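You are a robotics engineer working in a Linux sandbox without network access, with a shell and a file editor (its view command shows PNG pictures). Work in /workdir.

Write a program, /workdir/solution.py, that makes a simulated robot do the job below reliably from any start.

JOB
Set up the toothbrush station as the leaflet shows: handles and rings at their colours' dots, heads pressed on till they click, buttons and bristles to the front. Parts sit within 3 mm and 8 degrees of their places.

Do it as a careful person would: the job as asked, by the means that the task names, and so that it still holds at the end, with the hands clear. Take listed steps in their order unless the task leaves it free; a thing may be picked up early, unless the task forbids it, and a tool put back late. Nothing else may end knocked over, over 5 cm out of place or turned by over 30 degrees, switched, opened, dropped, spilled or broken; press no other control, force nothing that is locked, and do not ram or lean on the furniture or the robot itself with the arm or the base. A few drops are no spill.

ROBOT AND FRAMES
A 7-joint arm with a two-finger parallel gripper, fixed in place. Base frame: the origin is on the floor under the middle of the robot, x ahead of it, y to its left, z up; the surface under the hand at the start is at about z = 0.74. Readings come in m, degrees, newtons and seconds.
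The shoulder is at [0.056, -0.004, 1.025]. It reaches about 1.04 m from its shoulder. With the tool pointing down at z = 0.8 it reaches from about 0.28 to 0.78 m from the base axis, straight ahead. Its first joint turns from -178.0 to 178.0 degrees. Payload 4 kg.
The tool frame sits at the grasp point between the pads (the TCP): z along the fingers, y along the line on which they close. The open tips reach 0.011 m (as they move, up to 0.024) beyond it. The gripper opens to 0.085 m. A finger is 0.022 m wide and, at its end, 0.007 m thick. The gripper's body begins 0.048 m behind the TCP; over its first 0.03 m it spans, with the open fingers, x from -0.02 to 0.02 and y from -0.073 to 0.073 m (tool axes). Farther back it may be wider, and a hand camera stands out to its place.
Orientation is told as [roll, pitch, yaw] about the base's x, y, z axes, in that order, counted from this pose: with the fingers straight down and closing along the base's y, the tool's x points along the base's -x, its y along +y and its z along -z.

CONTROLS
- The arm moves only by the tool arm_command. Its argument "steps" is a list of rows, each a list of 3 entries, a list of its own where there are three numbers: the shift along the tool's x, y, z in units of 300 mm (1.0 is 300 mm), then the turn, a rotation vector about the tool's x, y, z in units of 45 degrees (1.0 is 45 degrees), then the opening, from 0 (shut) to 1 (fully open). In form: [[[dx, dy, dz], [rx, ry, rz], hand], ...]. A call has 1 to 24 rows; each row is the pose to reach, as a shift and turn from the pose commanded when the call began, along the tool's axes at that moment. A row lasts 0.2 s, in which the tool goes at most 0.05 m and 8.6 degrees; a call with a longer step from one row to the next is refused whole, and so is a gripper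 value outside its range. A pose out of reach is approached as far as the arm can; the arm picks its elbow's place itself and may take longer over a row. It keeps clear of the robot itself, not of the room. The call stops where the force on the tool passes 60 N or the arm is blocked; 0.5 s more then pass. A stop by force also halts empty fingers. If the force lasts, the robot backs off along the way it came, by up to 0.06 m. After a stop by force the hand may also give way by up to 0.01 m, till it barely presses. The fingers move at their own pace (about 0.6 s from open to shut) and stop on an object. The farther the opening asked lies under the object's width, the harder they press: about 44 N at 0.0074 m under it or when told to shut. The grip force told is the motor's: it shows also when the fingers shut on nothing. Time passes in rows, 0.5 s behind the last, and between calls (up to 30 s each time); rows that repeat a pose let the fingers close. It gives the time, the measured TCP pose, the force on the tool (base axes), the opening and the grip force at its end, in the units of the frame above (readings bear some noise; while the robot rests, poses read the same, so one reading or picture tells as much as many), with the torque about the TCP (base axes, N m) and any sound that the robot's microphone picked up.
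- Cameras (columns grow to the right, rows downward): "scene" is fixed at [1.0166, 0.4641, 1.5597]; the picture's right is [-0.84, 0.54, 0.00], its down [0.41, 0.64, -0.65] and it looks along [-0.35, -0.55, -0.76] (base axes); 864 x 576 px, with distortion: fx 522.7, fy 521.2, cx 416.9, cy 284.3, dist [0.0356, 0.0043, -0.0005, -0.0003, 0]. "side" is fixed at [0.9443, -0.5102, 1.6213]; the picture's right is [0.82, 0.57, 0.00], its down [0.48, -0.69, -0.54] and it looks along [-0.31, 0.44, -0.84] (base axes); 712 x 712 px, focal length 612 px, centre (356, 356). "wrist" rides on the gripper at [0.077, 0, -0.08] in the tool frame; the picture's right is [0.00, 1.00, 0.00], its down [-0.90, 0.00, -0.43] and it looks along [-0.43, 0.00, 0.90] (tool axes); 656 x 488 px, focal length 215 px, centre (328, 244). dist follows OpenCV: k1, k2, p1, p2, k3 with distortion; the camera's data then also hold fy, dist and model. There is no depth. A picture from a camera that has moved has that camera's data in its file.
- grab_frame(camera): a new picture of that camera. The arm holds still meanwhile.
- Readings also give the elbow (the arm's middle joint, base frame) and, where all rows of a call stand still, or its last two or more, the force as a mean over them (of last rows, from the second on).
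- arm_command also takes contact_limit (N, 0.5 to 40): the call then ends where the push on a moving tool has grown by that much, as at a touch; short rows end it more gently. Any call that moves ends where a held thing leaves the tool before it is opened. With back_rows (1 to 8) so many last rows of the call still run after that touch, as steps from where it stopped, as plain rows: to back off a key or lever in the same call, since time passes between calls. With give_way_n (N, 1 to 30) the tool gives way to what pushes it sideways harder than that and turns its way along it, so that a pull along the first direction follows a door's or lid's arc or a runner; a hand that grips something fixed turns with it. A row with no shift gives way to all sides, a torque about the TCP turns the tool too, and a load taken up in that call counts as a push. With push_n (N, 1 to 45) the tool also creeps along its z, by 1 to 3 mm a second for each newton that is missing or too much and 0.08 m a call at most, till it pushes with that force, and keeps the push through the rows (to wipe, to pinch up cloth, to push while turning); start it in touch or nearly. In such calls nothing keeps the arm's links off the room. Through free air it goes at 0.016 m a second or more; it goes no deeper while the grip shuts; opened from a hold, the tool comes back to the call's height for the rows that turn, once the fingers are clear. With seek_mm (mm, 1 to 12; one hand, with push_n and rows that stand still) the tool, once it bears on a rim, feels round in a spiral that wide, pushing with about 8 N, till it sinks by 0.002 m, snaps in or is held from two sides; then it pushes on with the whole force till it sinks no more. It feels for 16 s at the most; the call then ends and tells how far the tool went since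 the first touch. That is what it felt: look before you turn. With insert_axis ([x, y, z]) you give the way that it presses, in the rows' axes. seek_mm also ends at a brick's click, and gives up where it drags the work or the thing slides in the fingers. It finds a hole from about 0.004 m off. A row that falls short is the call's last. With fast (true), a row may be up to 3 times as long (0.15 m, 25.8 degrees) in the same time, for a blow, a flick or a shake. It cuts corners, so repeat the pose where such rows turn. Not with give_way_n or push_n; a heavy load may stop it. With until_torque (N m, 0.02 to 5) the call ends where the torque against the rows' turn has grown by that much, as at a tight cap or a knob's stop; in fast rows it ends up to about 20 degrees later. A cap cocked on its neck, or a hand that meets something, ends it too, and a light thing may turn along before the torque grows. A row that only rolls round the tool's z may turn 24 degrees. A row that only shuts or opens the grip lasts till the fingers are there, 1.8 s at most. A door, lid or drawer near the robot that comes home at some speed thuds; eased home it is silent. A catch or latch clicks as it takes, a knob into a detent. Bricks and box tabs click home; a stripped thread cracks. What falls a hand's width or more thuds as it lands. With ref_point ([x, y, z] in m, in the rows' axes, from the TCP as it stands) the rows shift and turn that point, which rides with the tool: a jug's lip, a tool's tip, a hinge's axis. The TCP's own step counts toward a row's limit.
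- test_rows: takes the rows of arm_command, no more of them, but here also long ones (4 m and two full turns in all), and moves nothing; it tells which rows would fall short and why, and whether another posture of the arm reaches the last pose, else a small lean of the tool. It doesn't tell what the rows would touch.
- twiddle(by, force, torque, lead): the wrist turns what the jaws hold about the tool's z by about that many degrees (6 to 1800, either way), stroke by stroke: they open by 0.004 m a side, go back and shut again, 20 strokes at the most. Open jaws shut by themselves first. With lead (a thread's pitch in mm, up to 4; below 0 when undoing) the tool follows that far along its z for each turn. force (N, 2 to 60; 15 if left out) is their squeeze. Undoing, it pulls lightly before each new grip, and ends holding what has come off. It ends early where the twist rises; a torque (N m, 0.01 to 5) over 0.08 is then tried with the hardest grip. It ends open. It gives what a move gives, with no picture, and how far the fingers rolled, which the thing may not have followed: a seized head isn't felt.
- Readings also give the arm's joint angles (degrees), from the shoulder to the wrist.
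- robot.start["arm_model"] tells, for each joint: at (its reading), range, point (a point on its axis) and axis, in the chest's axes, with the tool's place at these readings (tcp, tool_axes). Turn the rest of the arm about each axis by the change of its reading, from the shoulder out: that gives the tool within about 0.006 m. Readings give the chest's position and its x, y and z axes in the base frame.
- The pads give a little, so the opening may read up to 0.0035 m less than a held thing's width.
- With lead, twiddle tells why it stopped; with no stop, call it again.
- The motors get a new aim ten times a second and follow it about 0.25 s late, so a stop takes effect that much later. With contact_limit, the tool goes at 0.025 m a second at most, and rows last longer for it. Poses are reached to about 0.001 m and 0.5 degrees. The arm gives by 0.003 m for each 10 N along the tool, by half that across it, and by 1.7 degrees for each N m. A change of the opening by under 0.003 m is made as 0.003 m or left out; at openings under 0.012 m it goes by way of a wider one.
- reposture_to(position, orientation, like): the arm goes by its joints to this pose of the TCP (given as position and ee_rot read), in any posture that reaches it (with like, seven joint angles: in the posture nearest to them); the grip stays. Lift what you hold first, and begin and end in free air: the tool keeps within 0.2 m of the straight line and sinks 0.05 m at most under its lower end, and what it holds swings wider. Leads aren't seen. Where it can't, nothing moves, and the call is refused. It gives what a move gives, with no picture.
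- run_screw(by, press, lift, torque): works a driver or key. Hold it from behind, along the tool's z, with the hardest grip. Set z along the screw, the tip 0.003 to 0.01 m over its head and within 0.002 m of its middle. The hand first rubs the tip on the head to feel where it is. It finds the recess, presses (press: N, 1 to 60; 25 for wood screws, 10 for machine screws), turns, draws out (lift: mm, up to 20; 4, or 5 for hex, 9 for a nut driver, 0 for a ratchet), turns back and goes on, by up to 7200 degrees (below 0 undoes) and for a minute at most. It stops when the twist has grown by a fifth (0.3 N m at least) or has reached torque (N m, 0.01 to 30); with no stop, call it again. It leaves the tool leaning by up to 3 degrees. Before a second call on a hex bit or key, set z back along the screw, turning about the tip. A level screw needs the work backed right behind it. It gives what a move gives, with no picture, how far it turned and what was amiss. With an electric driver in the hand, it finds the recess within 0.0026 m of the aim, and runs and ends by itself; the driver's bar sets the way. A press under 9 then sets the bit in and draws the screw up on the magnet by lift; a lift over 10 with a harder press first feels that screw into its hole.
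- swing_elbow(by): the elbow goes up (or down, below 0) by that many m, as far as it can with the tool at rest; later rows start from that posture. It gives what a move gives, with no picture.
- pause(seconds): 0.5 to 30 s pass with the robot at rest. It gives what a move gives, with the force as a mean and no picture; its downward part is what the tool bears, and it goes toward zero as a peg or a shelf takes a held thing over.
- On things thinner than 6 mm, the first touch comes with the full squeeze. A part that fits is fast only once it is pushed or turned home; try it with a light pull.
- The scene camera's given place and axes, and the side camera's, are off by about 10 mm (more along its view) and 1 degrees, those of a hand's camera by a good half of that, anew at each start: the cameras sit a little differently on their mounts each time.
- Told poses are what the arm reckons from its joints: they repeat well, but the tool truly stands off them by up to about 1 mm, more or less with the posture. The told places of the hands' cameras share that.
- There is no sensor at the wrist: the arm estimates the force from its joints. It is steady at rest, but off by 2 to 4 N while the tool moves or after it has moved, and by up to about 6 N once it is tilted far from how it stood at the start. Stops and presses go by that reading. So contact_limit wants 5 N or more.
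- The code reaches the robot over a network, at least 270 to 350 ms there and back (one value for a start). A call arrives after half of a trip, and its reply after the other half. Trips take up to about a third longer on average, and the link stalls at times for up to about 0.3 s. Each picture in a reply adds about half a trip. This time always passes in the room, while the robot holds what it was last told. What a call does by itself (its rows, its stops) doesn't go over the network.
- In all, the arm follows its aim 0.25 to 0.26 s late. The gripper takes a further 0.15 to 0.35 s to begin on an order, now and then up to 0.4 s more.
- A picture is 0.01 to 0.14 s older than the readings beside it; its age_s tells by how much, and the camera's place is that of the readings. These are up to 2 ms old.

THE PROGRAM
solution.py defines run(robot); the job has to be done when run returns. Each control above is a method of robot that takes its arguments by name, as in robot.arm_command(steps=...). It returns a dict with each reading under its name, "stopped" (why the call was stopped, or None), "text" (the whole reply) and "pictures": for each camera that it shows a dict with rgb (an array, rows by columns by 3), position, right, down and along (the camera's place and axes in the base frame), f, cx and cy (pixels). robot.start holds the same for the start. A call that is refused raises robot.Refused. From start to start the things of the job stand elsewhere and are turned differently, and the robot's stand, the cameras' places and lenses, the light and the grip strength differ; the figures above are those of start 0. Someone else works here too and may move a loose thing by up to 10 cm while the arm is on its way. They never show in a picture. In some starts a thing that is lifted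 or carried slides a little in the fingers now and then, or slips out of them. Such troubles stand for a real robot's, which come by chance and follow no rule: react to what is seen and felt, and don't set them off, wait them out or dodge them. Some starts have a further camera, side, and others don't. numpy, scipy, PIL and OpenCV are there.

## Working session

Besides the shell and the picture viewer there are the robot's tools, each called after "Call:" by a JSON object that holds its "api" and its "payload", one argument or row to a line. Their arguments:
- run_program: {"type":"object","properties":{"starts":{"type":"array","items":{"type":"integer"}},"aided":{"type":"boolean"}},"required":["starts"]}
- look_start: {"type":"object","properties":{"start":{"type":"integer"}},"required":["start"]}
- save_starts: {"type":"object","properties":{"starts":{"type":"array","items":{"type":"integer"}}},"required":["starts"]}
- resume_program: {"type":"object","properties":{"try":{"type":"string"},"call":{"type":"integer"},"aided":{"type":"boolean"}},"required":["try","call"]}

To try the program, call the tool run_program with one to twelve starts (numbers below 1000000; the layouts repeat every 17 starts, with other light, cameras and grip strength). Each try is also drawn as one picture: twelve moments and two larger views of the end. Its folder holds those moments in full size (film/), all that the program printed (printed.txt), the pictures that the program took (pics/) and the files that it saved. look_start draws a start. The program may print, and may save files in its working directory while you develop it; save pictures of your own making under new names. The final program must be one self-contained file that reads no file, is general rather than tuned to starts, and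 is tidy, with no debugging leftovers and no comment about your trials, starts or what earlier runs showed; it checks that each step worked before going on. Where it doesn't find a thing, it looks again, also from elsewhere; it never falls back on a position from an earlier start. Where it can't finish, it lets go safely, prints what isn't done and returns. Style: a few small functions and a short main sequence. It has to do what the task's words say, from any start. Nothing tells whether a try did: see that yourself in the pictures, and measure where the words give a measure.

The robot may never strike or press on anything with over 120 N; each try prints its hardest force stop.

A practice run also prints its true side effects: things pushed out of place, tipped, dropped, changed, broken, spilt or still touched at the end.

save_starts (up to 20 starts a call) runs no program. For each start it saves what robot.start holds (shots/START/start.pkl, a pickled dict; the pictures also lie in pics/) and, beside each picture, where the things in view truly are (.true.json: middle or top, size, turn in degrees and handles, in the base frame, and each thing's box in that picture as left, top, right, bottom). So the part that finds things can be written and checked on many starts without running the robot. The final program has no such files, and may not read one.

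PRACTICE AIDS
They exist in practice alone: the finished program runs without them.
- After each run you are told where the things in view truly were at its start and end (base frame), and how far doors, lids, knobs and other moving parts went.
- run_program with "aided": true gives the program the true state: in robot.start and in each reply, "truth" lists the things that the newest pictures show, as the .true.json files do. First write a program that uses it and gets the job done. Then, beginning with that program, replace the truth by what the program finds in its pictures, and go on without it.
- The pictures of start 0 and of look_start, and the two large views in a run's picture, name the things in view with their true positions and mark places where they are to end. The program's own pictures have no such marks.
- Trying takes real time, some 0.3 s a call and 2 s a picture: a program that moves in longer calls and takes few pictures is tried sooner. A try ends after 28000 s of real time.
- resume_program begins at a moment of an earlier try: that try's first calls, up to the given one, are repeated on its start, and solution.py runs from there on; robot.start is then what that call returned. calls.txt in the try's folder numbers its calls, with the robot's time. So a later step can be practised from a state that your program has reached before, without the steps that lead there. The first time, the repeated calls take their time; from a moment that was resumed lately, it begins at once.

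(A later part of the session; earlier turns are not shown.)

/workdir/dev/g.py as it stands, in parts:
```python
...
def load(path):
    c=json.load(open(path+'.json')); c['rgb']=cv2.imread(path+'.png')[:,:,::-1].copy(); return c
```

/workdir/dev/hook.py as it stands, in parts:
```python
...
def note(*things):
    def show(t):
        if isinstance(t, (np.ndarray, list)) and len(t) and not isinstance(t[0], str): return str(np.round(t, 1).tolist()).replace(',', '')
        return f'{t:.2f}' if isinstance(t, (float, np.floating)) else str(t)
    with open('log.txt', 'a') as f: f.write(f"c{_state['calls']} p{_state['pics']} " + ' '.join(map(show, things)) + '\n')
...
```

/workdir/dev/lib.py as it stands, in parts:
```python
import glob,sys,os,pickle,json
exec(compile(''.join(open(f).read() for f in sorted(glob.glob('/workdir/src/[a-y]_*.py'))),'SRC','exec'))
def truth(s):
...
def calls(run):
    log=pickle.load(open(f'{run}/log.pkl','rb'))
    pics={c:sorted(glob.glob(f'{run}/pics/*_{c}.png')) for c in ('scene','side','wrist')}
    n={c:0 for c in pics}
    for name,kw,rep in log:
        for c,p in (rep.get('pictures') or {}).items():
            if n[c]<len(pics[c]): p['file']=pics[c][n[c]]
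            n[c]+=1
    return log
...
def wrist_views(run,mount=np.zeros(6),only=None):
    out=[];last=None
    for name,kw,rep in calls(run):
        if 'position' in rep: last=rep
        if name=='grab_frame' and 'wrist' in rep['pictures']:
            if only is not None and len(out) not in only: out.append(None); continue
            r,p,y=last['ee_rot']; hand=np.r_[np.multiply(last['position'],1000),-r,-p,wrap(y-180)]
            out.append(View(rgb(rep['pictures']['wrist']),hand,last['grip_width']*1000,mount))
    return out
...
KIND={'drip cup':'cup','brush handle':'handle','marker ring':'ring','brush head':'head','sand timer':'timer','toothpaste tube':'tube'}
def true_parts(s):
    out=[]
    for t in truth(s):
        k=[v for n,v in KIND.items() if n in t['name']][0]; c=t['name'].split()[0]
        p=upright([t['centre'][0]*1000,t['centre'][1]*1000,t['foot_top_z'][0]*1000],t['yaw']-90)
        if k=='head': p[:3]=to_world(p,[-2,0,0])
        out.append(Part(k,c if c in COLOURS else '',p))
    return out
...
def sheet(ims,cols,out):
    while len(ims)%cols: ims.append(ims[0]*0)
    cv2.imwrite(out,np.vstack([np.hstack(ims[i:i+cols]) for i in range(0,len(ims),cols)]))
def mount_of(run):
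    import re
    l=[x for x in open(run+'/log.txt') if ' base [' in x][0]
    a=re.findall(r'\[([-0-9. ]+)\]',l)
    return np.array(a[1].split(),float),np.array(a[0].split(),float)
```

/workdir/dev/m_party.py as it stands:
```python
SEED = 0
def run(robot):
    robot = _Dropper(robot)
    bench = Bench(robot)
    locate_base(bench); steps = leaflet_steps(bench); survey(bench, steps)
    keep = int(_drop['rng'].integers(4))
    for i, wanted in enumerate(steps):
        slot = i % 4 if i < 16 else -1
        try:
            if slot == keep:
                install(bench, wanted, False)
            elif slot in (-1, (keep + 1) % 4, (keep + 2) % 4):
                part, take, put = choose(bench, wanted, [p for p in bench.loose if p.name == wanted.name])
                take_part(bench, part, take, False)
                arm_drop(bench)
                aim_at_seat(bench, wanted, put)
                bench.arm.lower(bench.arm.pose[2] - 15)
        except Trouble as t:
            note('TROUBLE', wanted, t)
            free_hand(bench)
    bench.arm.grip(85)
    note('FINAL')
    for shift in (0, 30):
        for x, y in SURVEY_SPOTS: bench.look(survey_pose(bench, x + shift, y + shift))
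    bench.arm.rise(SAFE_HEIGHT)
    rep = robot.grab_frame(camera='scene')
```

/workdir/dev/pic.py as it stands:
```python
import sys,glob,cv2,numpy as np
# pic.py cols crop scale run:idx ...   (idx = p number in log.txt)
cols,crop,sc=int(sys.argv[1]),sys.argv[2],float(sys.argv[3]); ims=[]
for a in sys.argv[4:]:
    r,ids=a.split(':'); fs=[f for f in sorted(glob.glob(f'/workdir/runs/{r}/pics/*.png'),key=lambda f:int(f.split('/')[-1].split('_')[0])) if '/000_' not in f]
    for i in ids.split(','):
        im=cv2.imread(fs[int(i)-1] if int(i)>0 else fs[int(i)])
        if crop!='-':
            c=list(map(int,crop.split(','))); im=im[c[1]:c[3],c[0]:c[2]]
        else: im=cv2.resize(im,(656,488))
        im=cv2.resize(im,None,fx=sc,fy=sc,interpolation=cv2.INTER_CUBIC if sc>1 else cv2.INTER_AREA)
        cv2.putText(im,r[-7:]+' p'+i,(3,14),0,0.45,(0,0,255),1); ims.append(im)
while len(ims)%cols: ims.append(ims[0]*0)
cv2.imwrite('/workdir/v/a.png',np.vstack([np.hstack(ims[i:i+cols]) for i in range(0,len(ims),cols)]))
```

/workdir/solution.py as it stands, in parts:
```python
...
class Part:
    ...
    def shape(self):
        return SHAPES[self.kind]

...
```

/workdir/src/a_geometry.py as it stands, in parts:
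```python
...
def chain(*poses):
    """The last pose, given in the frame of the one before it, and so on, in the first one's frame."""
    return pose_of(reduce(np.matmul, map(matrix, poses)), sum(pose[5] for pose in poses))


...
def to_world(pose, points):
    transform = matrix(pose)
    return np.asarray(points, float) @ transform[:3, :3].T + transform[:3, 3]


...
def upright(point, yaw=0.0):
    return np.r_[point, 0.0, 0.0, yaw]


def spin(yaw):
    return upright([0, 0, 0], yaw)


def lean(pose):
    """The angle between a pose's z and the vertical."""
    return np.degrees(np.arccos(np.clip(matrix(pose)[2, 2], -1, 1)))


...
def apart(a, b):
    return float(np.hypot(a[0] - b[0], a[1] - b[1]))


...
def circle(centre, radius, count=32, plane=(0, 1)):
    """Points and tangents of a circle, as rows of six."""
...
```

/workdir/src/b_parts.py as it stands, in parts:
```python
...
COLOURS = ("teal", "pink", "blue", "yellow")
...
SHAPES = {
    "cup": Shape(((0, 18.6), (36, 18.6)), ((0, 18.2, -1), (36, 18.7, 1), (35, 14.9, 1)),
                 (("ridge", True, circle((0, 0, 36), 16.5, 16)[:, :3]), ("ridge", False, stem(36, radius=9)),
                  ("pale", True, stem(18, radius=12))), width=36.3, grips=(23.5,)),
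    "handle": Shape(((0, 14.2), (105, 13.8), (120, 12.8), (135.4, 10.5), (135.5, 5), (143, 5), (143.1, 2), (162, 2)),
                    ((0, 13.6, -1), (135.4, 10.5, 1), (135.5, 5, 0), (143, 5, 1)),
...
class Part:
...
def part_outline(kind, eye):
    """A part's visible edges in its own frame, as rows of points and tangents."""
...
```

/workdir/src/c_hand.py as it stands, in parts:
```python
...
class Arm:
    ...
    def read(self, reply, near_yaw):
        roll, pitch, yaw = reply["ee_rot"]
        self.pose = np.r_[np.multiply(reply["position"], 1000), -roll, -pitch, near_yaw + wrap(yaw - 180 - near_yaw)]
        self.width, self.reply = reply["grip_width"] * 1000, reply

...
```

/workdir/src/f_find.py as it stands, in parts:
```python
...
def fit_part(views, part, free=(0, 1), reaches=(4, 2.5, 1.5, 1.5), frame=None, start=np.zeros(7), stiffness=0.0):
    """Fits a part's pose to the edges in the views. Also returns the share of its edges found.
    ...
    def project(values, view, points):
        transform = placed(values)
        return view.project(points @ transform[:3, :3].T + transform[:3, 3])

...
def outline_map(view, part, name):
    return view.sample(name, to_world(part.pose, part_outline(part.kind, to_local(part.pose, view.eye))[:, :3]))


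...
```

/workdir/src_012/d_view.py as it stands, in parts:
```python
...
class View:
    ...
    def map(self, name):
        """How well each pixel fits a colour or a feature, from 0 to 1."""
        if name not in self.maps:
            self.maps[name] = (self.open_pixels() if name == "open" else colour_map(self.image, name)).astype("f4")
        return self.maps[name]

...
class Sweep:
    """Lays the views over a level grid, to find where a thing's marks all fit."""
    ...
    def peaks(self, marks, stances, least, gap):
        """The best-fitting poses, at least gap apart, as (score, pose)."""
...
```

Call:
{"api": "run_program", "payload": {
  "starts": [0,4,7,12],
  "aided": true
}}

```text
start 0: the program ran to its end; ended at 48 s after 28 calls; force stops 0; side effects: none; picture: runs/014_start0/film.png
truly, at the start (base frame, m): drip cup middle [0.633, -0.423, 0.766], turned -92.0 degrees; teal brush handle middle [0.582, -0.278, 0.829], turned 85.0 degrees; teal marker ring middle [0.705, 0.223, 0.752], turned 90.0 degrees; drip cup middle [0.692, -0.413, 0.766], turned 24.0 degrees; pink brush handle middle [0.571, -0.405, 0.829], turned 85.0 degrees; pink marker ring middle [0.705, 0.351, 0.752], turned 90.0 degrees; drip cup middle [0.659, -0.276, 0.766], turned -177.0 degrees; blue brush handle middle [0.587, -0.214, 0.829], turned 85.0 degrees; blue marker ring middle [0.705, 0.159, 0.752], turned 90.0 degrees; drip cup middle [0.665, -0.351, 0.766], turned -8.0 degrees; yellow brush handle middle [0.577, -0.342, 0.829], turned 85.0 degrees; yellow marker ring middle [0.712, 0.3, 0.752], turned -65.0 degrees; mint toothpaste tube middle [0.562, 0.174, 0.811], turned 128.0 degrees; sand timer middle [0.572, 0.321, 0.79], turned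 134.0 degrees; brush head middle [0.627, 0.159, 0.784], turned 90.0 degrees; brush head middle [0.627, 0.223, 0.784], turned 90.0 degrees
truly, at the end (base frame, m): drip cup middle [0.633, -0.423, 0.766], turned -92.0 degrees; teal brush handle middle [0.582, -0.278, 0.829], turned 85.0 degrees; teal marker ring middle [0.705, 0.223, 0.752], turned 90.0 degrees; drip cup middle [0.692, -0.413, 0.766], turned 24.0 degrees; pink brush handle middle [0.571, -0.405, 0.829], turned 85.0 degrees; pink marker ring middle [0.705, 0.351, 0.752], turned 90.0 degrees; drip cup middle [0.659, -0.276, 0.766], turned -177.0 degrees; blue brush handle middle [0.587, -0.214, 0.829], turned 85.0 degrees; blue marker ring middle [0.705, 0.159, 0.752], turned 90.0 degrees; drip cup middle [0.665, -0.351, 0.766], turned -8.0 degrees; yellow brush handle middle [0.577, -0.342, 0.829], turned 85.0 degrees; yellow marker ring middle [0.712, 0.3, 0.752], turned -65.0 degrees; mint toothpaste tube middle [0.562, 0.174, 0.811], turned 128.0 degrees; sand timer middle [0.572, 0.321, 0.79], turned 134.0 degrees; brush head middle [0.627, 0.159, 0.784], turned 90.0 degrees; brush head middle [0.627, 0.223, 0.784], turned 90.0 degrees
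NameError: name 'leaflet_steps' is not defined

start 4: the program ran to its end; ended at 47 s after 27 calls; force stops 0; side effects: none; picture: runs/014_start4/film.png
truly, at the start (base frame, m): drip cup middle [0.642, -0.31, 0.766], turned 91.0 degrees; teal brush handle middle [0.514, -0.185, 0.829], turned 91.0 degrees; teal marker ring middle [0.655, 0.323, 0.752], turned 90.0 degrees; drip cup middle [0.576, -0.298, 0.766], turned 109.0 degrees; pink brush handle middle [0.517, -0.313, 0.829], turned 91.0 degrees; pink marker ring middle [0.655, 0.451, 0.752], turned 90.0 degrees; drip cup middle [0.639, -0.182, 0.766], turned 91.0 degrees; blue brush handle middle [0.513, -0.121, 0.829], turned 91.0 degrees; blue marker ring middle [0.655, 0.259, 0.752], turned 90.0 degrees; drip cup middle [0.571, -0.118, 0.766], turned 121.0 degrees; yellow brush handle middle [0.516, -0.249, 0.829], turned 91.0 degrees; yellow marker ring middle [0.655, 0.387, 0.752], turned 90.0 degrees; mint toothpaste tube middle [0.53, 0.307, 0.811], turned -39.0 degrees; sand timer middle [0.47, 0.324, 0.79], turned 108.0 degrees; brush head middle [0.577, 0.259, 0.784], turned 90.0 degrees; brush head middle [0.577, 0.323, 0.784], turned 90.0 degrees
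truly, at the end (base frame, m): drip cup middle [0.642, -0.31, 0.766], turned 91.0 degrees; teal brush handle middle [0.514, -0.185, 0.829], turned 91.0 degrees; teal marker ring middle [0.655, 0.323, 0.752], turned 90.0 degrees; drip cup middle [0.576, -0.298, 0.766], turned 109.0 degrees; pink brush handle middle [0.517, -0.313, 0.829], turned 91.0 degrees; pink marker ring middle [0.655, 0.451, 0.752], turned 90.0 degrees; drip cup middle [0.639, -0.182, 0.766], turned 91.0 degrees; blue brush handle middle [0.513, -0.121, 0.829], turned 91.0 degrees; blue marker ring middle [0.655, 0.259, 0.752], turned 90.0 degrees; drip cup middle [0.571, -0.118, 0.766], turned 121.0 degrees; yellow brush handle middle [0.516, -0.249, 0.829], turned 91.0 degrees; yellow marker ring middle [0.655, 0.387, 0.752], turned 90.0 degrees; mint toothpaste tube middle [0.53, 0.307, 0.811], turned -39.0 degrees; sand timer middle [0.47, 0.324, 0.79], turned 108.0 degrees; brush head middle [0.577, 0.259, 0.784], turned 90.0 degrees; brush head middle [0.577, 0.323, 0.784], turned 90.0 degrees
NameError: name 'leaflet_steps' is not defined

start 7: the program ran to its end; ended at 45 s after 26 calls; force stops 0; side effects: none; picture: runs/014_start7/film.png
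truly, at the start (base frame, m): drip cup middle [0.642, -0.394, 0.766], turned 176.0 degrees; teal brush handle middle [0.581, -0.277, 0.829], turned 94.0 degrees; teal marker ring middle [0.711, 0.214, 0.752], turned 87.0 degrees; drip cup middle [0.704, -0.286, 0.766], turned -160.0 degrees; pink brush handle middle [0.589, -0.405, 0.829], turned 94.0 degrees; pink marker ring middle [0.717, 0.342, 0.752], turned 87.0 degrees; drip cup middle [0.636, -0.331, 0.766], turned 6.0 degrees; blue brush handle middle [0.577, -0.213, 0.829], turned 94.0 degrees; blue marker ring middle [0.708, 0.15, 0.752], turned 87.0 degrees; drip cup middle [0.717, -0.213, 0.766], turned 111.0 degrees; yellow brush handle middle [0.585, -0.341, 0.829], turned 94.0 degrees; yellow marker ring middle [0.699, 0.273, 0.752], turned 104.0 degrees; mint toothpaste tube middle [0.568, 0.237, 0.811], turned 129.0 degrees; sand timer middle [0.553, 0.153, 0.79], turned -66.0 degrees; brush head middle [0.63, 0.154, 0.784], turned 87.0 degrees; brush head middle [0.633, 0.218, 0.784], turned 87.0 degrees
truly, at the end (base frame, m): drip cup middle [0.642, -0.394, 0.766], turned 176.0 degrees; teal brush handle middle [0.581, -0.277, 0.829], turned 94.0 degrees; teal marker ring middle [0.711, 0.214, 0.752], turned 87.0 degrees; drip cup middle [0.704, -0.286, 0.766], turned -160.0 degrees; pink brush handle middle [0.589, -0.405, 0.829], turned 94.0 degrees; pink marker ring middle [0.717, 0.342, 0.752], turned 87.0 degrees; drip cup middle [0.636, -0.331, 0.766], turned 6.0 degrees; blue brush handle middle [0.577, -0.213, 0.829], turned 94.0 degrees; blue marker ring middle [0.708, 0.15, 0.752], turned 87.0 degrees; drip cup middle [0.717, -0.213, 0.766], turned 111.0 degrees; yellow brush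 handle middle [0.585, -0.341, 0.829], turned 94.0 degrees; yellow marker ring middle [0.699, 0.273, 0.752], turned 104.0 degrees; mint toothpaste tube middle [0.568, 0.237, 0.811], turned 129.0 degrees; sand timer middle [0.553, 0.153, 0.79], turned -66.0 degrees; brush head middle [0.63, 0.154, 0.784], turned 87.0 degrees; brush head middle [0.633, 0.218, 0.784], turned 87.0 degrees
NameError: name 'leaflet_steps' is not defined

start 12: the program ran to its end; ended at 45 s after 26 calls; force stops 0; side effects: none; picture: runs/014_start12/film.png
truly, at the start (base frame, m): drip cup middle [0.233, -0.65, 0.766], turned 30.0 degrees; teal brush handle middle [0.267, -0.525, 0.829], turned 45.0 degrees; teal marker ring middle [0.727, -0.27, 0.752], turned 45.0 degrees; drip cup middle [0.318, -0.701, 0.766], turned -133.0 degrees; pink brush handle middle [0.176, -0.616, 0.829], turned 45.0 degrees; pink marker ring middle [0.817, -0.179, 0.752], turned 45.0 degrees; drip cup middle [0.384, -0.628, 0.766], turned 147.0 degrees; blue brush handle middle [0.312, -0.48, 0.829], turned 45.0 degrees; blue marker ring middle [0.661, -0.309, 0.752], turned -104.0 degrees; drip cup middle [0.432, -0.599, 0.766], turned -49.0 degrees; yellow brush handle middle [0.222, -0.571, 0.829], turned 45.0 degrees; yellow marker ring middle [0.755, -0.229, 0.752], turned 149.0 degrees; mint toothpaste tube middle [0.638, -0.14, 0.811], turned -50.0 degrees; sand timer middle [0.722, -0.112, 0.79], turned -152.0 degrees; brush head middle [0.627, -0.26, 0.784], turned 45.0 degrees; brush head middle [0.672, -0.215, 0.784], turned 45.0 degrees
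truly, at the end (base frame, m): drip cup middle [0.233, -0.65, 0.766], turned 30.0 degrees; teal brush handle middle [0.267, -0.525, 0.829], turned 45.0 degrees; teal marker ring middle [0.727, -0.27, 0.752], turned 45.0 degrees; drip cup middle [0.318, -0.701, 0.766], turned -133.0 degrees; pink brush handle middle [0.176, -0.616, 0.829], turned 45.0 degrees; pink marker ring middle [0.817, -0.179, 0.752], turned 45.0 degrees; drip cup middle [0.384, -0.628, 0.766], turned 147.0 degrees; blue brush handle middle [0.312, -0.48, 0.829], turned 45.0 degrees; blue marker ring middle [0.661, -0.309, 0.752], turned -104.0 degrees; drip cup middle [0.432, -0.599, 0.766], turned -49.0 degrees; yellow brush handle middle [0.222, -0.571, 0.829], turned 45.0 degrees; yellow marker ring middle [0.755, -0.229, 0.752], turned 149.0 degrees; mint toothpaste tube middle [0.638, -0.14, 0.811], turned -50.0 degrees; sand timer middle [0.722, -0.112, 0.79], turned -152.0 degrees; brush head middle [0.627, -0.26, 0.784], turned 45.0 degrees; brush head middle [0.672, -0.215, 0.784], turned 45.0 degrees
NameError: name 'leaflet_steps' is not defined
```

```bash
cd /workdir && cat > dev/build.sh <<'E'
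#!/bin/bash
# usage: build.sh final | build.sh [extra files...]
cd /workdir
if [ "$1" = final ]; then cat src/[a-z]_*.py | grep -v '^\s*note(' > solution.py
else cat src/[a-z]_*.py "$@" dev/hook.py > solution.py; fi
python3 -m py_compile solution.py && wc -l solution.py; python3 -m pyflakes solution.py 2>/dev/null | head
E
sed -i "s#\[a-y\]_\*.py#[a-z]_*.py#" dev/lib.py; dev/build.sh dev/drop.py dev/m_party.py; python3 -c "import pyflakes" ; python3 -c "import scipy; print(scipy.__version__)"
```

```text
1247 solution.py
1.16.1Traceback (most recent call last):
  File "<string>", line 1, in <module>
    import pyflakes
ModuleNotFoundError: No module named 'pyflakes'
```

Call:
{"api": "run_program", "payload": {
  "starts": [0,4,7],
  "aided": true
}}

```text
start 0: the program ran to its end; ended at 679 s after 409 calls; force stops 0; side effects: none; picture: runs/015_start0/film.png
truly, at the start (base frame, m): drip cup middle [0.633, -0.423, 0.766], turned -92.0 degrees; teal brush handle middle [0.582, -0.278, 0.829], turned 85.0 degrees; teal marker ring middle [0.705, 0.223, 0.752], turned 90.0 degrees; drip cup middle [0.692, -0.413, 0.766], turned 24.0 degrees; pink brush handle middle [0.571, -0.405, 0.829], turned 85.0 degrees; pink marker ring middle [0.705, 0.351, 0.752], turned 90.0 degrees; drip cup middle [0.659, -0.276, 0.766], turned -177.0 degrees; blue brush handle middle [0.587, -0.214, 0.829], turned 85.0 degrees; blue marker ring middle [0.705, 0.159, 0.752], turned 90.0 degrees; drip cup middle [0.665, -0.351, 0.766], turned -8.0 degrees; yellow brush handle middle [0.577, -0.342, 0.829], turned 85.0 degrees; yellow marker ring middle [0.712, 0.3, 0.752], turned -65.0 degrees; mint toothpaste tube middle [0.562, 0.174, 0.811], turned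 128.0 degrees; sand timer middle [0.572, 0.321, 0.79], turned 134.0 degrees; brush head middle [0.627, 0.159, 0.784], turned 90.0 degrees; brush head middle [0.627, 0.223, 0.784], turned 90.0 degrees
truly, at the end (base frame, m): drip cup middle [0.633, -0.423, 0.766], turned -92.0 degrees; teal brush handle middle [0.592, -0.113, 0.831], turned 90.0 degrees; teal marker ring middle [0.592, -0.112, 0.889], turned 62.0 degrees; drip cup middle [0.722, -0.415, 0.766], turned 21.0 degrees; pink brush handle middle [0.585, -0.443, 0.825], turned 86.0 degrees; pink marker ring middle [0.67, 0.345, 0.752], turned 130.0 degrees; drip cup middle [0.593, -0.113, 0.764], turned -167.0 degrees; blue brush handle middle [0.609, -0.191, 0.829], turned 107.0 degrees; blue marker ring middle [0.681, 0.195, 0.752], turned 137.0 degrees; drip cup middle [0.663, -0.352, 0.766], turned 3.0 degrees; yellow brush handle middle [0.577, -0.342, 0.829], turned 85.0 degrees; yellow marker ring middle [0.712, 0.3, 0.752], turned -65.0 degrees; mint toothpaste tube middle [0.636, -0.033, 0.778], turned 6.0 degrees; sand timer middle [0.583, 0.282, 0.79], turned 120.0 degrees; brush head middle [0.595, -0.113, 0.93], turned 89.0 degrees; brush head middle [0.604, 0.015, 0.772], turned 31.0 degrees

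start 4: the program ran to its end; ended at 718 s after 433 calls; force stops 0; side effects: none; picture: runs/015_start4/film.png
truly, at the start (base frame, m): drip cup middle [0.642, -0.31, 0.766], turned 91.0 degrees; teal brush handle middle [0.514, -0.185, 0.829], turned 91.0 degrees; teal marker ring middle [0.655, 0.323, 0.752], turned 90.0 degrees; drip cup middle [0.576, -0.298, 0.766], turned 109.0 degrees; pink brush handle middle [0.517, -0.313, 0.829], turned 91.0 degrees; pink marker ring middle [0.655, 0.451, 0.752], turned 90.0 degrees; drip cup middle [0.639, -0.182, 0.766], turned 91.0 degrees; blue brush handle middle [0.513, -0.121, 0.829], turned 91.0 degrees; blue marker ring middle [0.655, 0.259, 0.752], turned 90.0 degrees; drip cup middle [0.571, -0.118, 0.766], turned 121.0 degrees; yellow brush handle middle [0.516, -0.249, 0.829], turned 91.0 degrees; yellow marker ring middle [0.655, 0.387, 0.752], turned 90.0 degrees; mint toothpaste tube middle [0.53, 0.307, 0.811], turned -39.0 degrees; sand timer middle [0.47, 0.324, 0.79], turned 108.0 degrees; brush head middle [0.577, 0.259, 0.784], turned 90.0 degrees; brush head middle [0.577, 0.323, 0.784], turned 90.0 degrees
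truly, at the end (base frame, m): drip cup middle [0.543, 0.041, 0.775], turned 158.0 degrees; teal brush handle middle [0.543, -0.014, 0.831], turned 90.0 degrees; teal marker ring middle [0.543, -0.014, 0.889], turned 60.0 degrees; drip cup middle [0.543, -0.014, 0.764], turned 139.0 degrees; pink brush handle middle [0.446, -0.281, 0.762], turned 59.0 degrees; pink marker ring middle [0.625, 0.347, 0.752], turned 71.0 degrees; drip cup middle [0.543, 0.098, 0.764], turned 118.0 degrees; blue brush handle middle [0.473, 0.009, 0.753], turned 172.0 degrees; blue marker ring middle [0.59, 0.167, 0.772], turned 127.0 degrees; drip cup middle [0.571, -0.118, 0.766], turned 121.0 degrees; yellow brush handle middle [0.516, -0.249, 0.829], turned 91.0 degrees; yellow marker ring middle [0.655, 0.387, 0.752], turned 90.0 degrees; mint toothpaste tube middle [0.578, 0.115, 0.831], turned 46.0 degrees; sand timer middle [0.529, 0.2, 0.775], turned 117.0 degrees; brush head middle [0.545, -0.014, 0.93], turned 90.0 degrees; brush head middle [0.563, 0.23, 0.784], turned 107.0 degrees

start 7: the program ran to its end; ended at 721 s after 432 calls; force stops 0; side effects: none; picture: runs/015_start7/film.png
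truly, at the start (base frame, m): drip cup middle [0.642, -0.394, 0.766], turned 176.0 degrees; teal brush handle middle [0.581, -0.277, 0.829], turned 94.0 degrees; teal marker ring middle [0.711, 0.214, 0.752], turned 87.0 degrees; drip cup middle [0.704, -0.286, 0.766], turned -160.0 degrees; pink brush handle middle [0.589, -0.405, 0.829], turned 94.0 degrees; pink marker ring middle [0.717, 0.342, 0.752], turned 87.0 degrees; drip cup middle [0.636, -0.331, 0.766], turned 6.0 degrees; blue brush handle middle [0.577, -0.213, 0.829], turned 94.0 degrees; blue marker ring middle [0.708, 0.15, 0.752], turned 87.0 degrees; drip cup middle [0.717, -0.213, 0.766], turned 111.0 degrees; yellow brush handle middle [0.585, -0.341, 0.829], turned 94.0 degrees; yellow marker ring middle [0.699, 0.273, 0.752], turned 104.0 degrees; mint toothpaste tube middle [0.568, 0.237, 0.811], turned 129.0 degrees; sand timer middle [0.553, 0.153, 0.79], turned -66.0 degrees; brush head middle [0.63, 0.154, 0.784], turned 87.0 degrees; brush head middle [0.633, 0.218, 0.784], turned 87.0 degrees
truly, at the end (base frame, m): drip cup middle [0.658, -0.399, 0.766], turned 177.0 degrees; teal brush handle middle [0.595, -0.114, 0.831], turned 92.0 degrees; teal marker ring middle [0.595, -0.114, 0.889], turned -4.0 degrees; drip cup middle [0.593, -0.059, 0.764], turned -179.0 degrees; pink brush handle middle [0.65, -0.314, 0.76], turned 171.0 degrees; pink marker ring middle [0.669, 0.355, 0.752], turned 37.0 degrees; drip cup middle [0.593, -0.003, 0.775], turned 13.0 degrees; blue brush handle middle [0.509, -0.118, 0.753], turned -177.0 degrees; blue marker ring middle [0.642, 0.069, 0.772], turned 55.0 degrees; drip cup middle [0.594, -0.114, 0.764], turned 132.0 degrees; yellow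 brush handle middle [0.585, -0.341, 0.829], turned 94.0 degrees; yellow marker ring middle [0.699, 0.273, 0.752], turned 104.0 degrees; mint toothpaste tube middle [0.737, -0.128, 0.753], turned 175.0 degrees; sand timer middle [0.579, 0.08, 0.78], turned 0.0 degrees; brush head middle [0.634, 0.106, 0.747], turned 102.0 degrees; brush head middle [0.62, 0.094, 0.766], turned 24.0 degrees
```

```bash
cd /workdir; cp solution_013.py solution.py; grep -h "DROP\|TROUBLE" runs/015_start4/log.txt | cut -c1-100 | head -30; python3 - <<'E'
import cv2,glob,numpy as np
ims=[]
for s in (0,4,7):
    f=cv2.imread(f'runs/015_start{s}/film.png'); 
    fs=sorted(glob.glob(f'runs/015_start{s}/film/*')); 
    im=cv2.imread(fs[-1]); print(fs[-1],im.shape)
    h,w=im.shape[:2]; ims.append(cv2.resize(im[int(h*.3):int(h*.8),int(w*.15):int(w*.9)],None,fx=1.7*864/w,fy=1.7*864/w,interpolation=cv2.INTER_CUBIC))
w=min(i.shape[1] for i in ims)
cv2.imwrite('v/a.png',np.vstack([i[:,:w] for i in ims]))
E
```

```text
c102 p26     DROP at [541.9 42.2 835.8] None
c104 p26 TROUBLE cup the fingers are empty
c129 p29     DROP at [542.6 98.2 820.6] None
c131 p29 TROUBLE cup the fingers are empty
c178 p34     DROP at [516.9 -312.4 1070.7] thud
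c180 p34 TROUBLE pink handle the fingers are empty
c197 p35     DROP at [542.2 98.0 1071.1] thud
c199 p35 TROUBLE blue handle the fingers are empty
c241 p40     DROP at [606.6 298.6 998.8] thud
c243 p40 TROUBLE pink ring the fingers are empty
c264 p41     DROP at [558.3 120.3 996.9] thud
c266 p41 TROUBLE blue ring the fingers are empty
c311 p46     DROP at [558.7 182.2 1044.4] thud
c313 p46 TROUBLE head the fingers are empty
c334 p49     DROP at [543.8 97.8 991.2] thud
c336 p49 TROUBLE head the fingers are empty
c351 p50     DROP at [566.0 182.1 917.5] thud
c353 p50 TROUBLE timer the fingers are empty
c370 p51     DROP at [586.2 78.4 962.3] None
c372 p51 TROUBLE tube the fingers are empty
runs/015_start0/film/11_679s.png (400, 640, 3)
runs/015_start4/film/11_718s.png (400, 640, 3)
runs/015_start7/film/11_721s.png (400, 640, 3)
```

View /workdir/v/a.png

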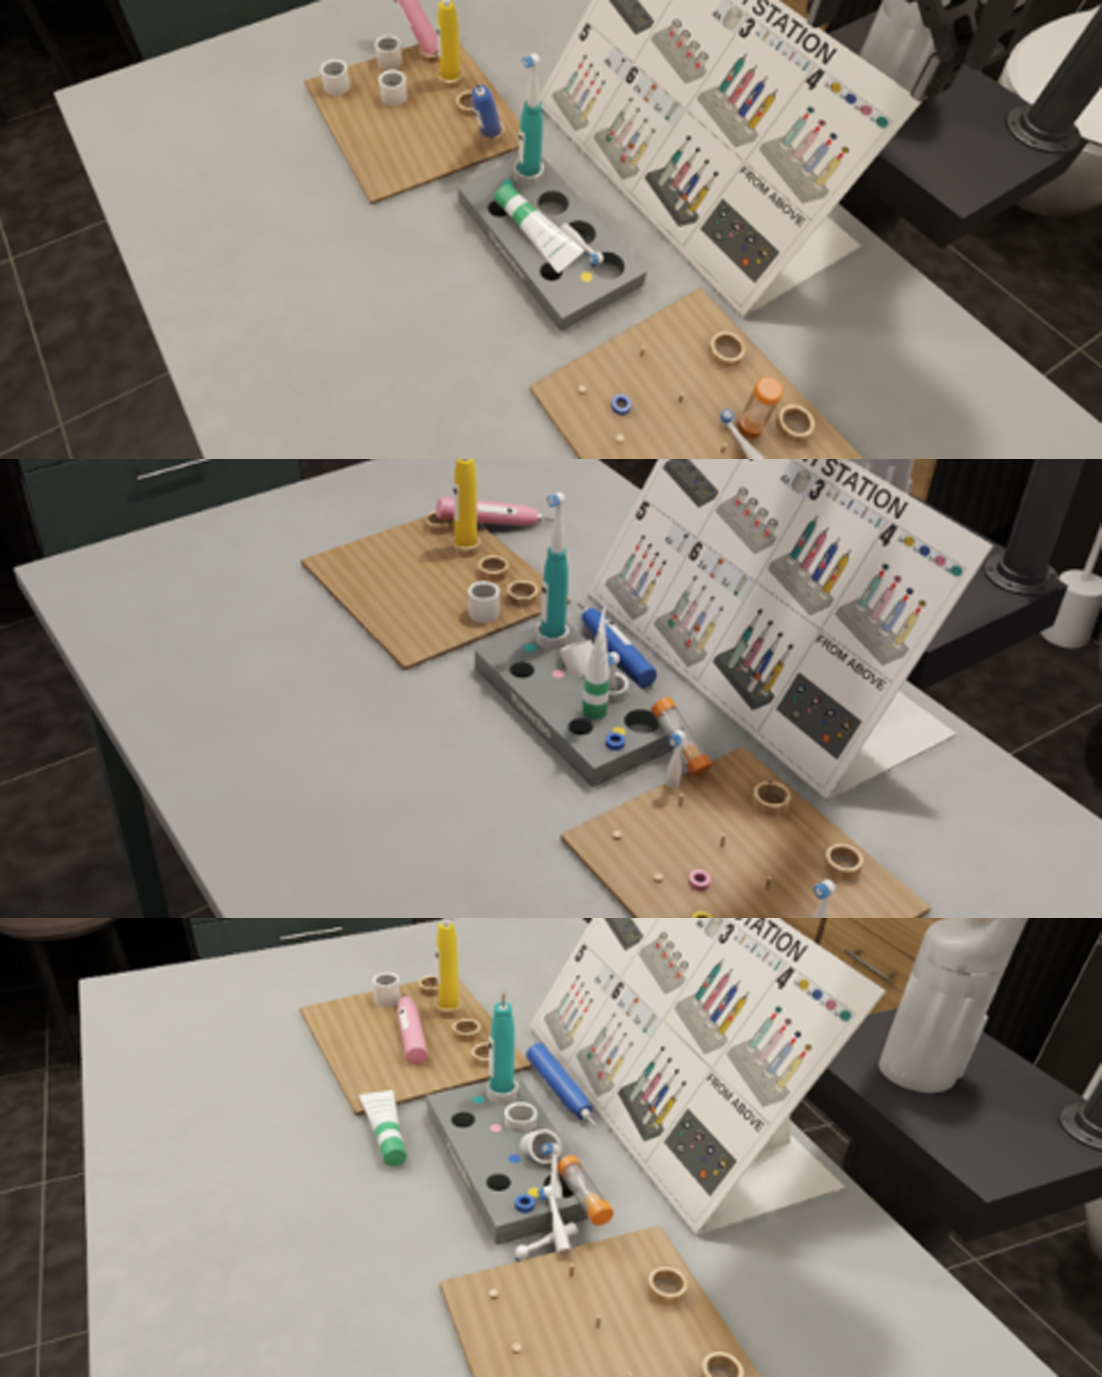

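```bash
cd /workdir/dev && cat > t_truth.py <<'E'
from lib import *
for run in sys.argv[1:]:
    log=pickle.load(open(run+'/log.pkl','rb')); seen={}
    for name,kw,rep in log[-60:]:
        if name=='grab_frame':
            T=rep.get('truth'); T=T['things'] if isinstance(T,dict) else T
            for t in T or []:
                if not any(k[0]==t['name'] and np.abs(np.subtract(k[1],t['centre'])).max()<.004 for k in seen): seen[(t['name'],tuple(t['centre']))]=t
    pickle.dump(list(seen.values()),open(run+'/end.pkl','wb'))
    print(run[-10:],len(seen))
    for t in seen.values():
        if t.get('tilt',0)>3: print('  ',t['name'],t['centre'],t['size'],'yaw',t['yaw'],'tilt',t['tilt'],t['foot_top_z'])
E
python3 t_truth.py /workdir/runs/015_*; cd ..; python3 dev/pic.py 2 130,0,530,300 1.5 015_start4:-7,-6 015_start7:-7,-6 015_start0:-7,-11
```

```text
015_start0 16
   pink brush handle [0.585, -0.443, 0.825] [0.029, 0.029, 0.162] yaw 86.0 tilt 34 [0.747, 0.902]
   blue brush handle [0.609, -0.191, 0.829] [0.029, 0.029, 0.162] yaw 107.0 tilt 26 [0.747, 0.91]
   mint toothpaste tube [0.636, -0.033, 0.778] [0.042, 0.027, 0.127] yaw 6.0 tilt 95 [0.754, 0.802]
   brush head [0.604, 0.015, 0.772] [0.014, 0.018, 0.073] yaw 31.0 tilt 78 [0.756, 0.789]
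015_start4 16
   drip cup [0.543, 0.041, 0.775] [0.037, 0.036, 0.036] yaw 158.0 tilt 39 [0.745, 0.804]
   pink brush handle [0.446, -0.281, 0.762] [0.029, 0.029, 0.162] yaw 59.0 tilt 103 [0.724, 0.8]
   blue brush handle [0.473, 0.009, 0.753] [0.029, 0.029, 0.162] yaw 172.0 tilt 91 [0.733, 0.773]
   sand timer [0.529, 0.2, 0.775] [0.025, 0.025, 0.085] yaw 117.0 tilt 68 [0.745, 0.805]
015_start7 16
   pink brush handle [0.65, -0.314, 0.76] [0.029, 0.029, 0.162] yaw 171.0 tilt 92 [0.738, 0.782]
   pink marker ring [0.669, 0.355, 0.752] [0.02, 0.019, 0.008] yaw 37.0 tilt 180 [0.748, 0.756]
   drip cup [0.593, -0.003, 0.775] [0.037, 0.036, 0.036] yaw 13.0 tilt 47 [0.745, 0.804]
   blue brush handle [0.509, -0.118, 0.753] [0.029, 0.029, 0.162] yaw -177.0 tilt 91 [0.733, 0.774]
   mint toothpaste tube [0.737, -0.128, 0.753] [0.042, 0.027, 0.127] yaw 175.0 tilt 91 [0.737, 0.768]
   sand timer [0.579, 0.08, 0.78] [0.025, 0.025, 0.085] yaw 0.0 tilt 90 [0.763, 0.798]
   brush head [0.634, 0.106, 0.747] [0.014, 0.018, 0.073] yaw 102.0 tilt 85 [0.735, 0.759]
   brush head [0.62, 0.094, 0.766] [0.014, 0.018, 0.073] yaw 24.0 tilt 69 [0.744, 0.789]
```

View /workdir/v/a.png

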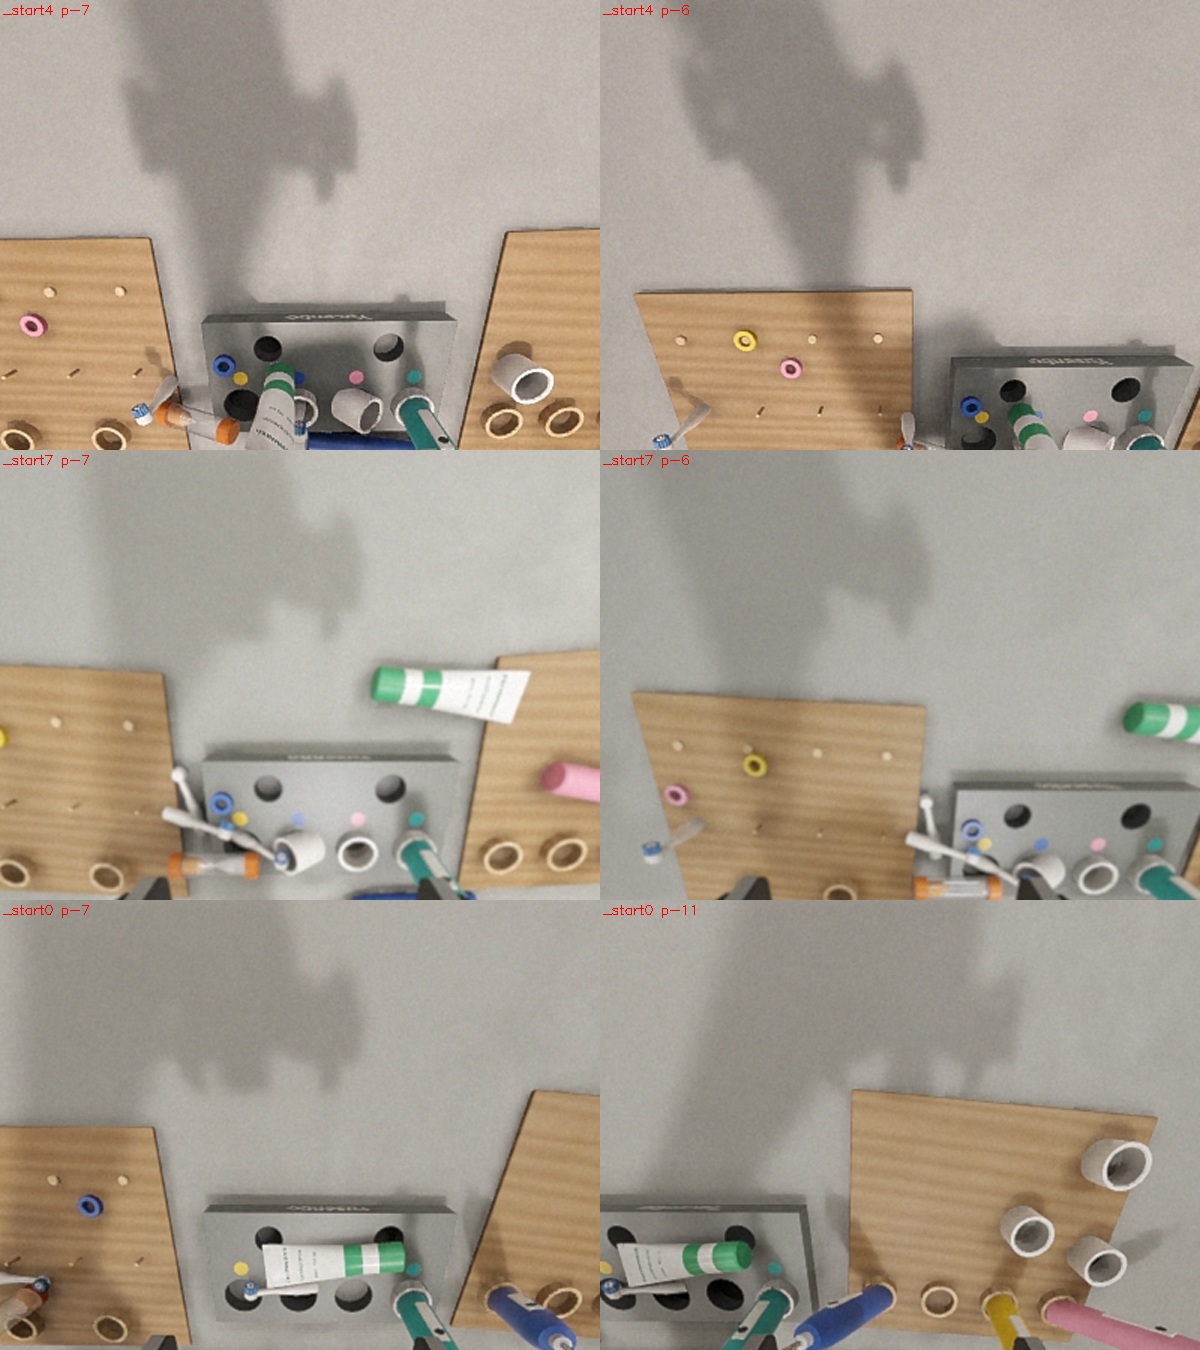

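```bash
cd /workdir/dev && cat > x_fallen.py <<'E'
def tipped(point, heading, tilt, turn=0.0):
    return chain(upright(point, heading), np.array([0, 0, 0, 0, tilt, 0]), spin(turn))

def skin(part):
    eyes = circle((0, 0, 200), 300, 5)[:, :3]
    return to_world(part.pose, np.vstack([part_outline(part.kind, eye)[:, :3] for eye in eyes]))

def hide(view, parts):
    for part in parts:
        cv2.fillConvexPoly(view.map("open"), cv2.convexHull(np.clip(view.project(skin(part)), -3000, 3000).astype(np.int32)), 0)

def fallen_stances(kind):
    shape = SHAPES[kind]
    points = skin(Part(kind, "", np.zeros(6)))
    out = []
    for tilt in np.arange(14, 181, 15):
        for heading in np.linspace(0, 360, 1 + int(23 * np.sin(np.radians(tilt))), endpoint=False):
            for turn in ((1, 91, 181, 271) if kind == "head" else (1,)):
                low = to_world(tipped([0, 0, 0], heading, tilt, turn), points)[:, 2].min()
                out += [tipped([0, 0, level - low], heading, tilt, turn) for level in (-28, -20, -10, 0)]
    return out
E
cat > t_fallen.py <<'E'
from lib import *
import time
exec(open('x_fallen.py').read())
def load(run):
    mount,base=mount_of(run); n=len(glob.glob(run+'/pics/*_wrist.png'))-1
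    idx=range(n-22,n-11) if '015' in run else range(41,52)
    views=[v for v in wrist_views(run,mount,only=idx) if v]
    T=pickle.load(open(run+'/end.pkl','rb')) if '015' in run else [dict(name='pink brush handle',centre=[.628,-.17,.762],tilt=90,yaw=76,foot_top_z=[0,0])]
    known=[];fallen=[]
    for t in T:
        k=[v for n,v in KIND.items() if n in t['name']][0]; c=t['name'].split()[0]; c=c if c in COLOURS else ''
        if t['tilt']<4 or k=='ring': known.append(Part(k,c,upright([t['centre'][0]*1000,t['centre'][1]*1000,t['foot_top_z'][0]*1000],t['yaw']-90)))
        else: fallen.append((k,c,np.multiply(t['centre'],1000),t['tilt']))
    return views,base,known,fallen
if __name__=='__main__':
  for run in sys.argv[1:]:
    views,base,known,fallen=load(run)
    for v in views: hide(v,known)
    sweep=Sweep(views,base,(-180,320),(-600,600))
    for k,c,mid,tilt in fallen:
        t=time.time()
        marks=[(c if name=='own' else name,w,p) for name,w,p in SHAPES[k].marks]
        tops=sweep.peaks(marks,fallen_stances(k),0.15,6)[:25]
        M=lambda p: to_world(p,[0,0,SHAPES[k].height/2])
        res=[]
        for s,p in tops:
            near=sorted([v for v in views if outline_map(v,Part(k,c,p),'open').mean()>.5],key=lambda v:apart(v.eye,M(p)))[:4]
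            if not near: continue
            f,sh=fit_part(near,Part(k,c,p),(0,1,2,3,4,5),(8,6,4,3,2,1.5,1.5),upright(M(p)))
            res.append((round(float(sh),2),round(float(s),2),round(np.linalg.norm(M(p)-mid)),round(lean(p)-tilt),round(np.linalg.norm(M(f.pose)-mid)),round(lean(f.pose)-tilt)))
        print(run[-7:],k,c,tilt,round(time.time()-t),'s first',res[:2],'best',sorted(res)[::-1][:3],'closest',min(res,key=lambda r:r[4]+abs(r[5])) if res else None,flush=True)
E
(python3 t_fallen.py /workdir/runs/015_start0 /workdir/runs/015_start4 > /tmp/a.txt 2>&1 &  python3 t_fallen.py /workdir/runs/015_start7 /workdir/runs/013_start106 > /tmp/b.txt 2>&1; wait); cat /tmp/a.txt /tmp/b.txt | tr -d ',' | cut -c1-220
```

```text
_start0 handle pink 34 7 s first [(0.56 1.0 33 85 30 101) (0.44 0.99 57 70 27 67)] best [(0.82 0.87 16 -5 3 1) (0.58 0.78 23 115 29 106) (0.56 1.0 33 85 30 101)] closest (0.82 0.87 16 -5 3 1)
_start0 handle blue 26 7 s first [(0.74 0.77 3 3 0 -1) (0.5 0.75 24 123 25 124)] best [(0.86 0.67 8 3 0 -1) (0.74 0.77 3 3 0 -1) (0.62 0.59 13 3 4 -1)] closest (0.74 0.77 3 3 0 -1)
_start0 tube  95 10 s first [(0.43 0.78 21 -21 19 -27) (0.43 0.77 73 9 74 -1)] best [(0.93 0.75 7 9 2 -1) (0.65 0.48 21 9 7 8) (0.55 0.7 15 -21 9 -13)] closest (0.93 0.75 7 9 2 -1)
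_start0 head  78 28 s first [(0.46 0.98 13 -4 11 6) (0.47 0.96 22 -4 16 -9)] best [(0.66 0.88 5 -4 3 5) (0.61 0.89 7 -4 1 -3) (0.57 0.9 365 -19 364 -18)] closest (0.61 0.89 7 -4 1 -3)
_start4 cup  39 150 s first [(0.77 0.58 10 5 0 3) (0.37 0.57 128 35 130 26)] best [(0.77 0.58 10 5 0 3) (0.77 0.53 4 -10 1 0) (0.55 0.53 159 50 160 52)] closest (0.77 0.53 4 -10 1 0)
_start4 handle pink 103 7 s first [(0.71 0.9 22 -14 3 -3) (0.71 0.89 13 -14 3 -3)] best [(0.74 0.57 20 1 3 -2) (0.71 0.9 22 -14 3 -3) (0.71 0.89 13 -14 3 -3)] closest (0.74 0.57 20 1 3 -2)
_start4 handle blue 91 7 s first [(0.73 0.95 14 -2 1 -2) (0.52 0.94 18 13 12 25)] best [(0.74 0.88 5 -2 1 -2) (0.73 0.95 14 -2 1 -2) (0.62 0.81 28 -2 15 -4)] closest (0.73 0.95 14 -2 1 -2)
_start4 timer  68 7 s first [(0.83 0.59 6 -9 0 -1) (0.82 0.58 6 6 0 -1)] best [(0.83 0.59 6 -9 0 -1) (0.83 0.32 19 6 0 -1) (0.82 0.58 6 6 0 -1)] closest (0.83 0.59 6 -9 0 -1)
_start7 handle pink 92 6 s first [(0.58 0.97 11 -3 8 1) (0.61 0.87 34 -3 27 -9)] best [(0.77 0.69 10 -3 1 -1) (0.77 0.67 20 27 1 -2) (0.77 0.64 33 12 1 -2)] closest (0.77 0.69 10 -3 1 -1)
_start7 cup  47 78 s first [(0.23 0.56 84 27 86 24) (0.33 0.55 114 72 116 68)] best [(0.7 0.54 2 -3 2 1) (0.69 0.53 5 -18 2 1) (0.5 0.52 203 57 208 61)] closest (0.7 0.54 2 -3 2 1)
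_start7 handle blue 91 7 s first [(0.53 0.97 45 13 37 7) (0.52 0.96 41 -2 29 1)] best [(0.86 0.67 35 -2 2 -1) (0.85 0.93 16 -2 2 -1) (0.85 0.87 23 -2 2 -1)] closest (0.85 0.93 16 -2 2 -1)
_start7 tube  91 7 s first [(0.85 0.91 9 -2 1 -1) (0.27 0.84 76 -2 77 -14)] best [(0.86 0.66 11 -2 1 -1) (0.85 0.91 9 -2 1 -1) (0.85 0.59 12 13 1 -1)] closest (0.85 0.91 9 -2 1 -1)
_start7 timer  90 5 s first [(0.71 0.35 2 -1 2 0) (0.46 0.31 11 -16 9 -11)] best [(0.71 0.35 2 -1 2 0) (0.7 0.29 2 -1 1 0) (0.7 0.28 5 -1 1 0)] closest (0.7 0.29 2 -1 1 0)
_start7 head  85 38 s first [(0.36 0.99 48 4 48 13) (0.31 0.97 55 4 61 18)] best [(0.45 0.92 262 49 260 55) (0.44 0.97 42 4 41 -9) (0.43 0.93 274 49 272 58)] closest (0.31 0.93 36 4 36 0)
_start7 head  69 38 s first [(0.36 0.99 40 20 40 29) (0.31 0.97 46 20 50 34)] best [(0.45 0.92 245 65 243 71) (0.44 0.97 35 20 31 7) (0.43 0.93 257 65 256 74)] closest (0.33 0.92 27 -10 27 9)
tart106 handle pink 90 7 s first [(0.57 1.0 18 -1 19 1) (0.6 0.99 12 -1 8 1)] best [(0.82 0.68 22 -1 1 0) (0.7 0.43 9 -1 2 1) (0.61 0.8 43 -1 46 -1)] closest (0.82 0.68 22 -1 1 0)
```

```bash
cd /workdir/dev
cat > t_timer.py <<'E'
from t_fallen import *
ims=[]
for run,mid in (('/workdir/runs/015_start4',(529,200,775)),('/workdir/runs/015_start7',(579,80,780)),('/workdir/runs/015_start0',(583,282,790))):
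    views,base,known,fallen=load(run)
    for v in sorted(views,key=lambda v:apart(v.eye,mid))[:4]:
        c=v.project(np.array([mid],float))[0].round().astype(int)
        im=cv2.copyMakeBorder((np.clip(v.image,0,1)*255).astype('u1')[:,:,::-1],400,400,400,400,0)
        ims.append(cv2.resize(im[c[1]+360:c[1]+440,c[0]+360:c[0]+440],None,fx=3.5,fy=3.5,interpolation=cv2.INTER_CUBIC))
sheet(ims,4,'/workdir/v/a.png')
E
python3 t_timer.py
```

```text
(no output)
```

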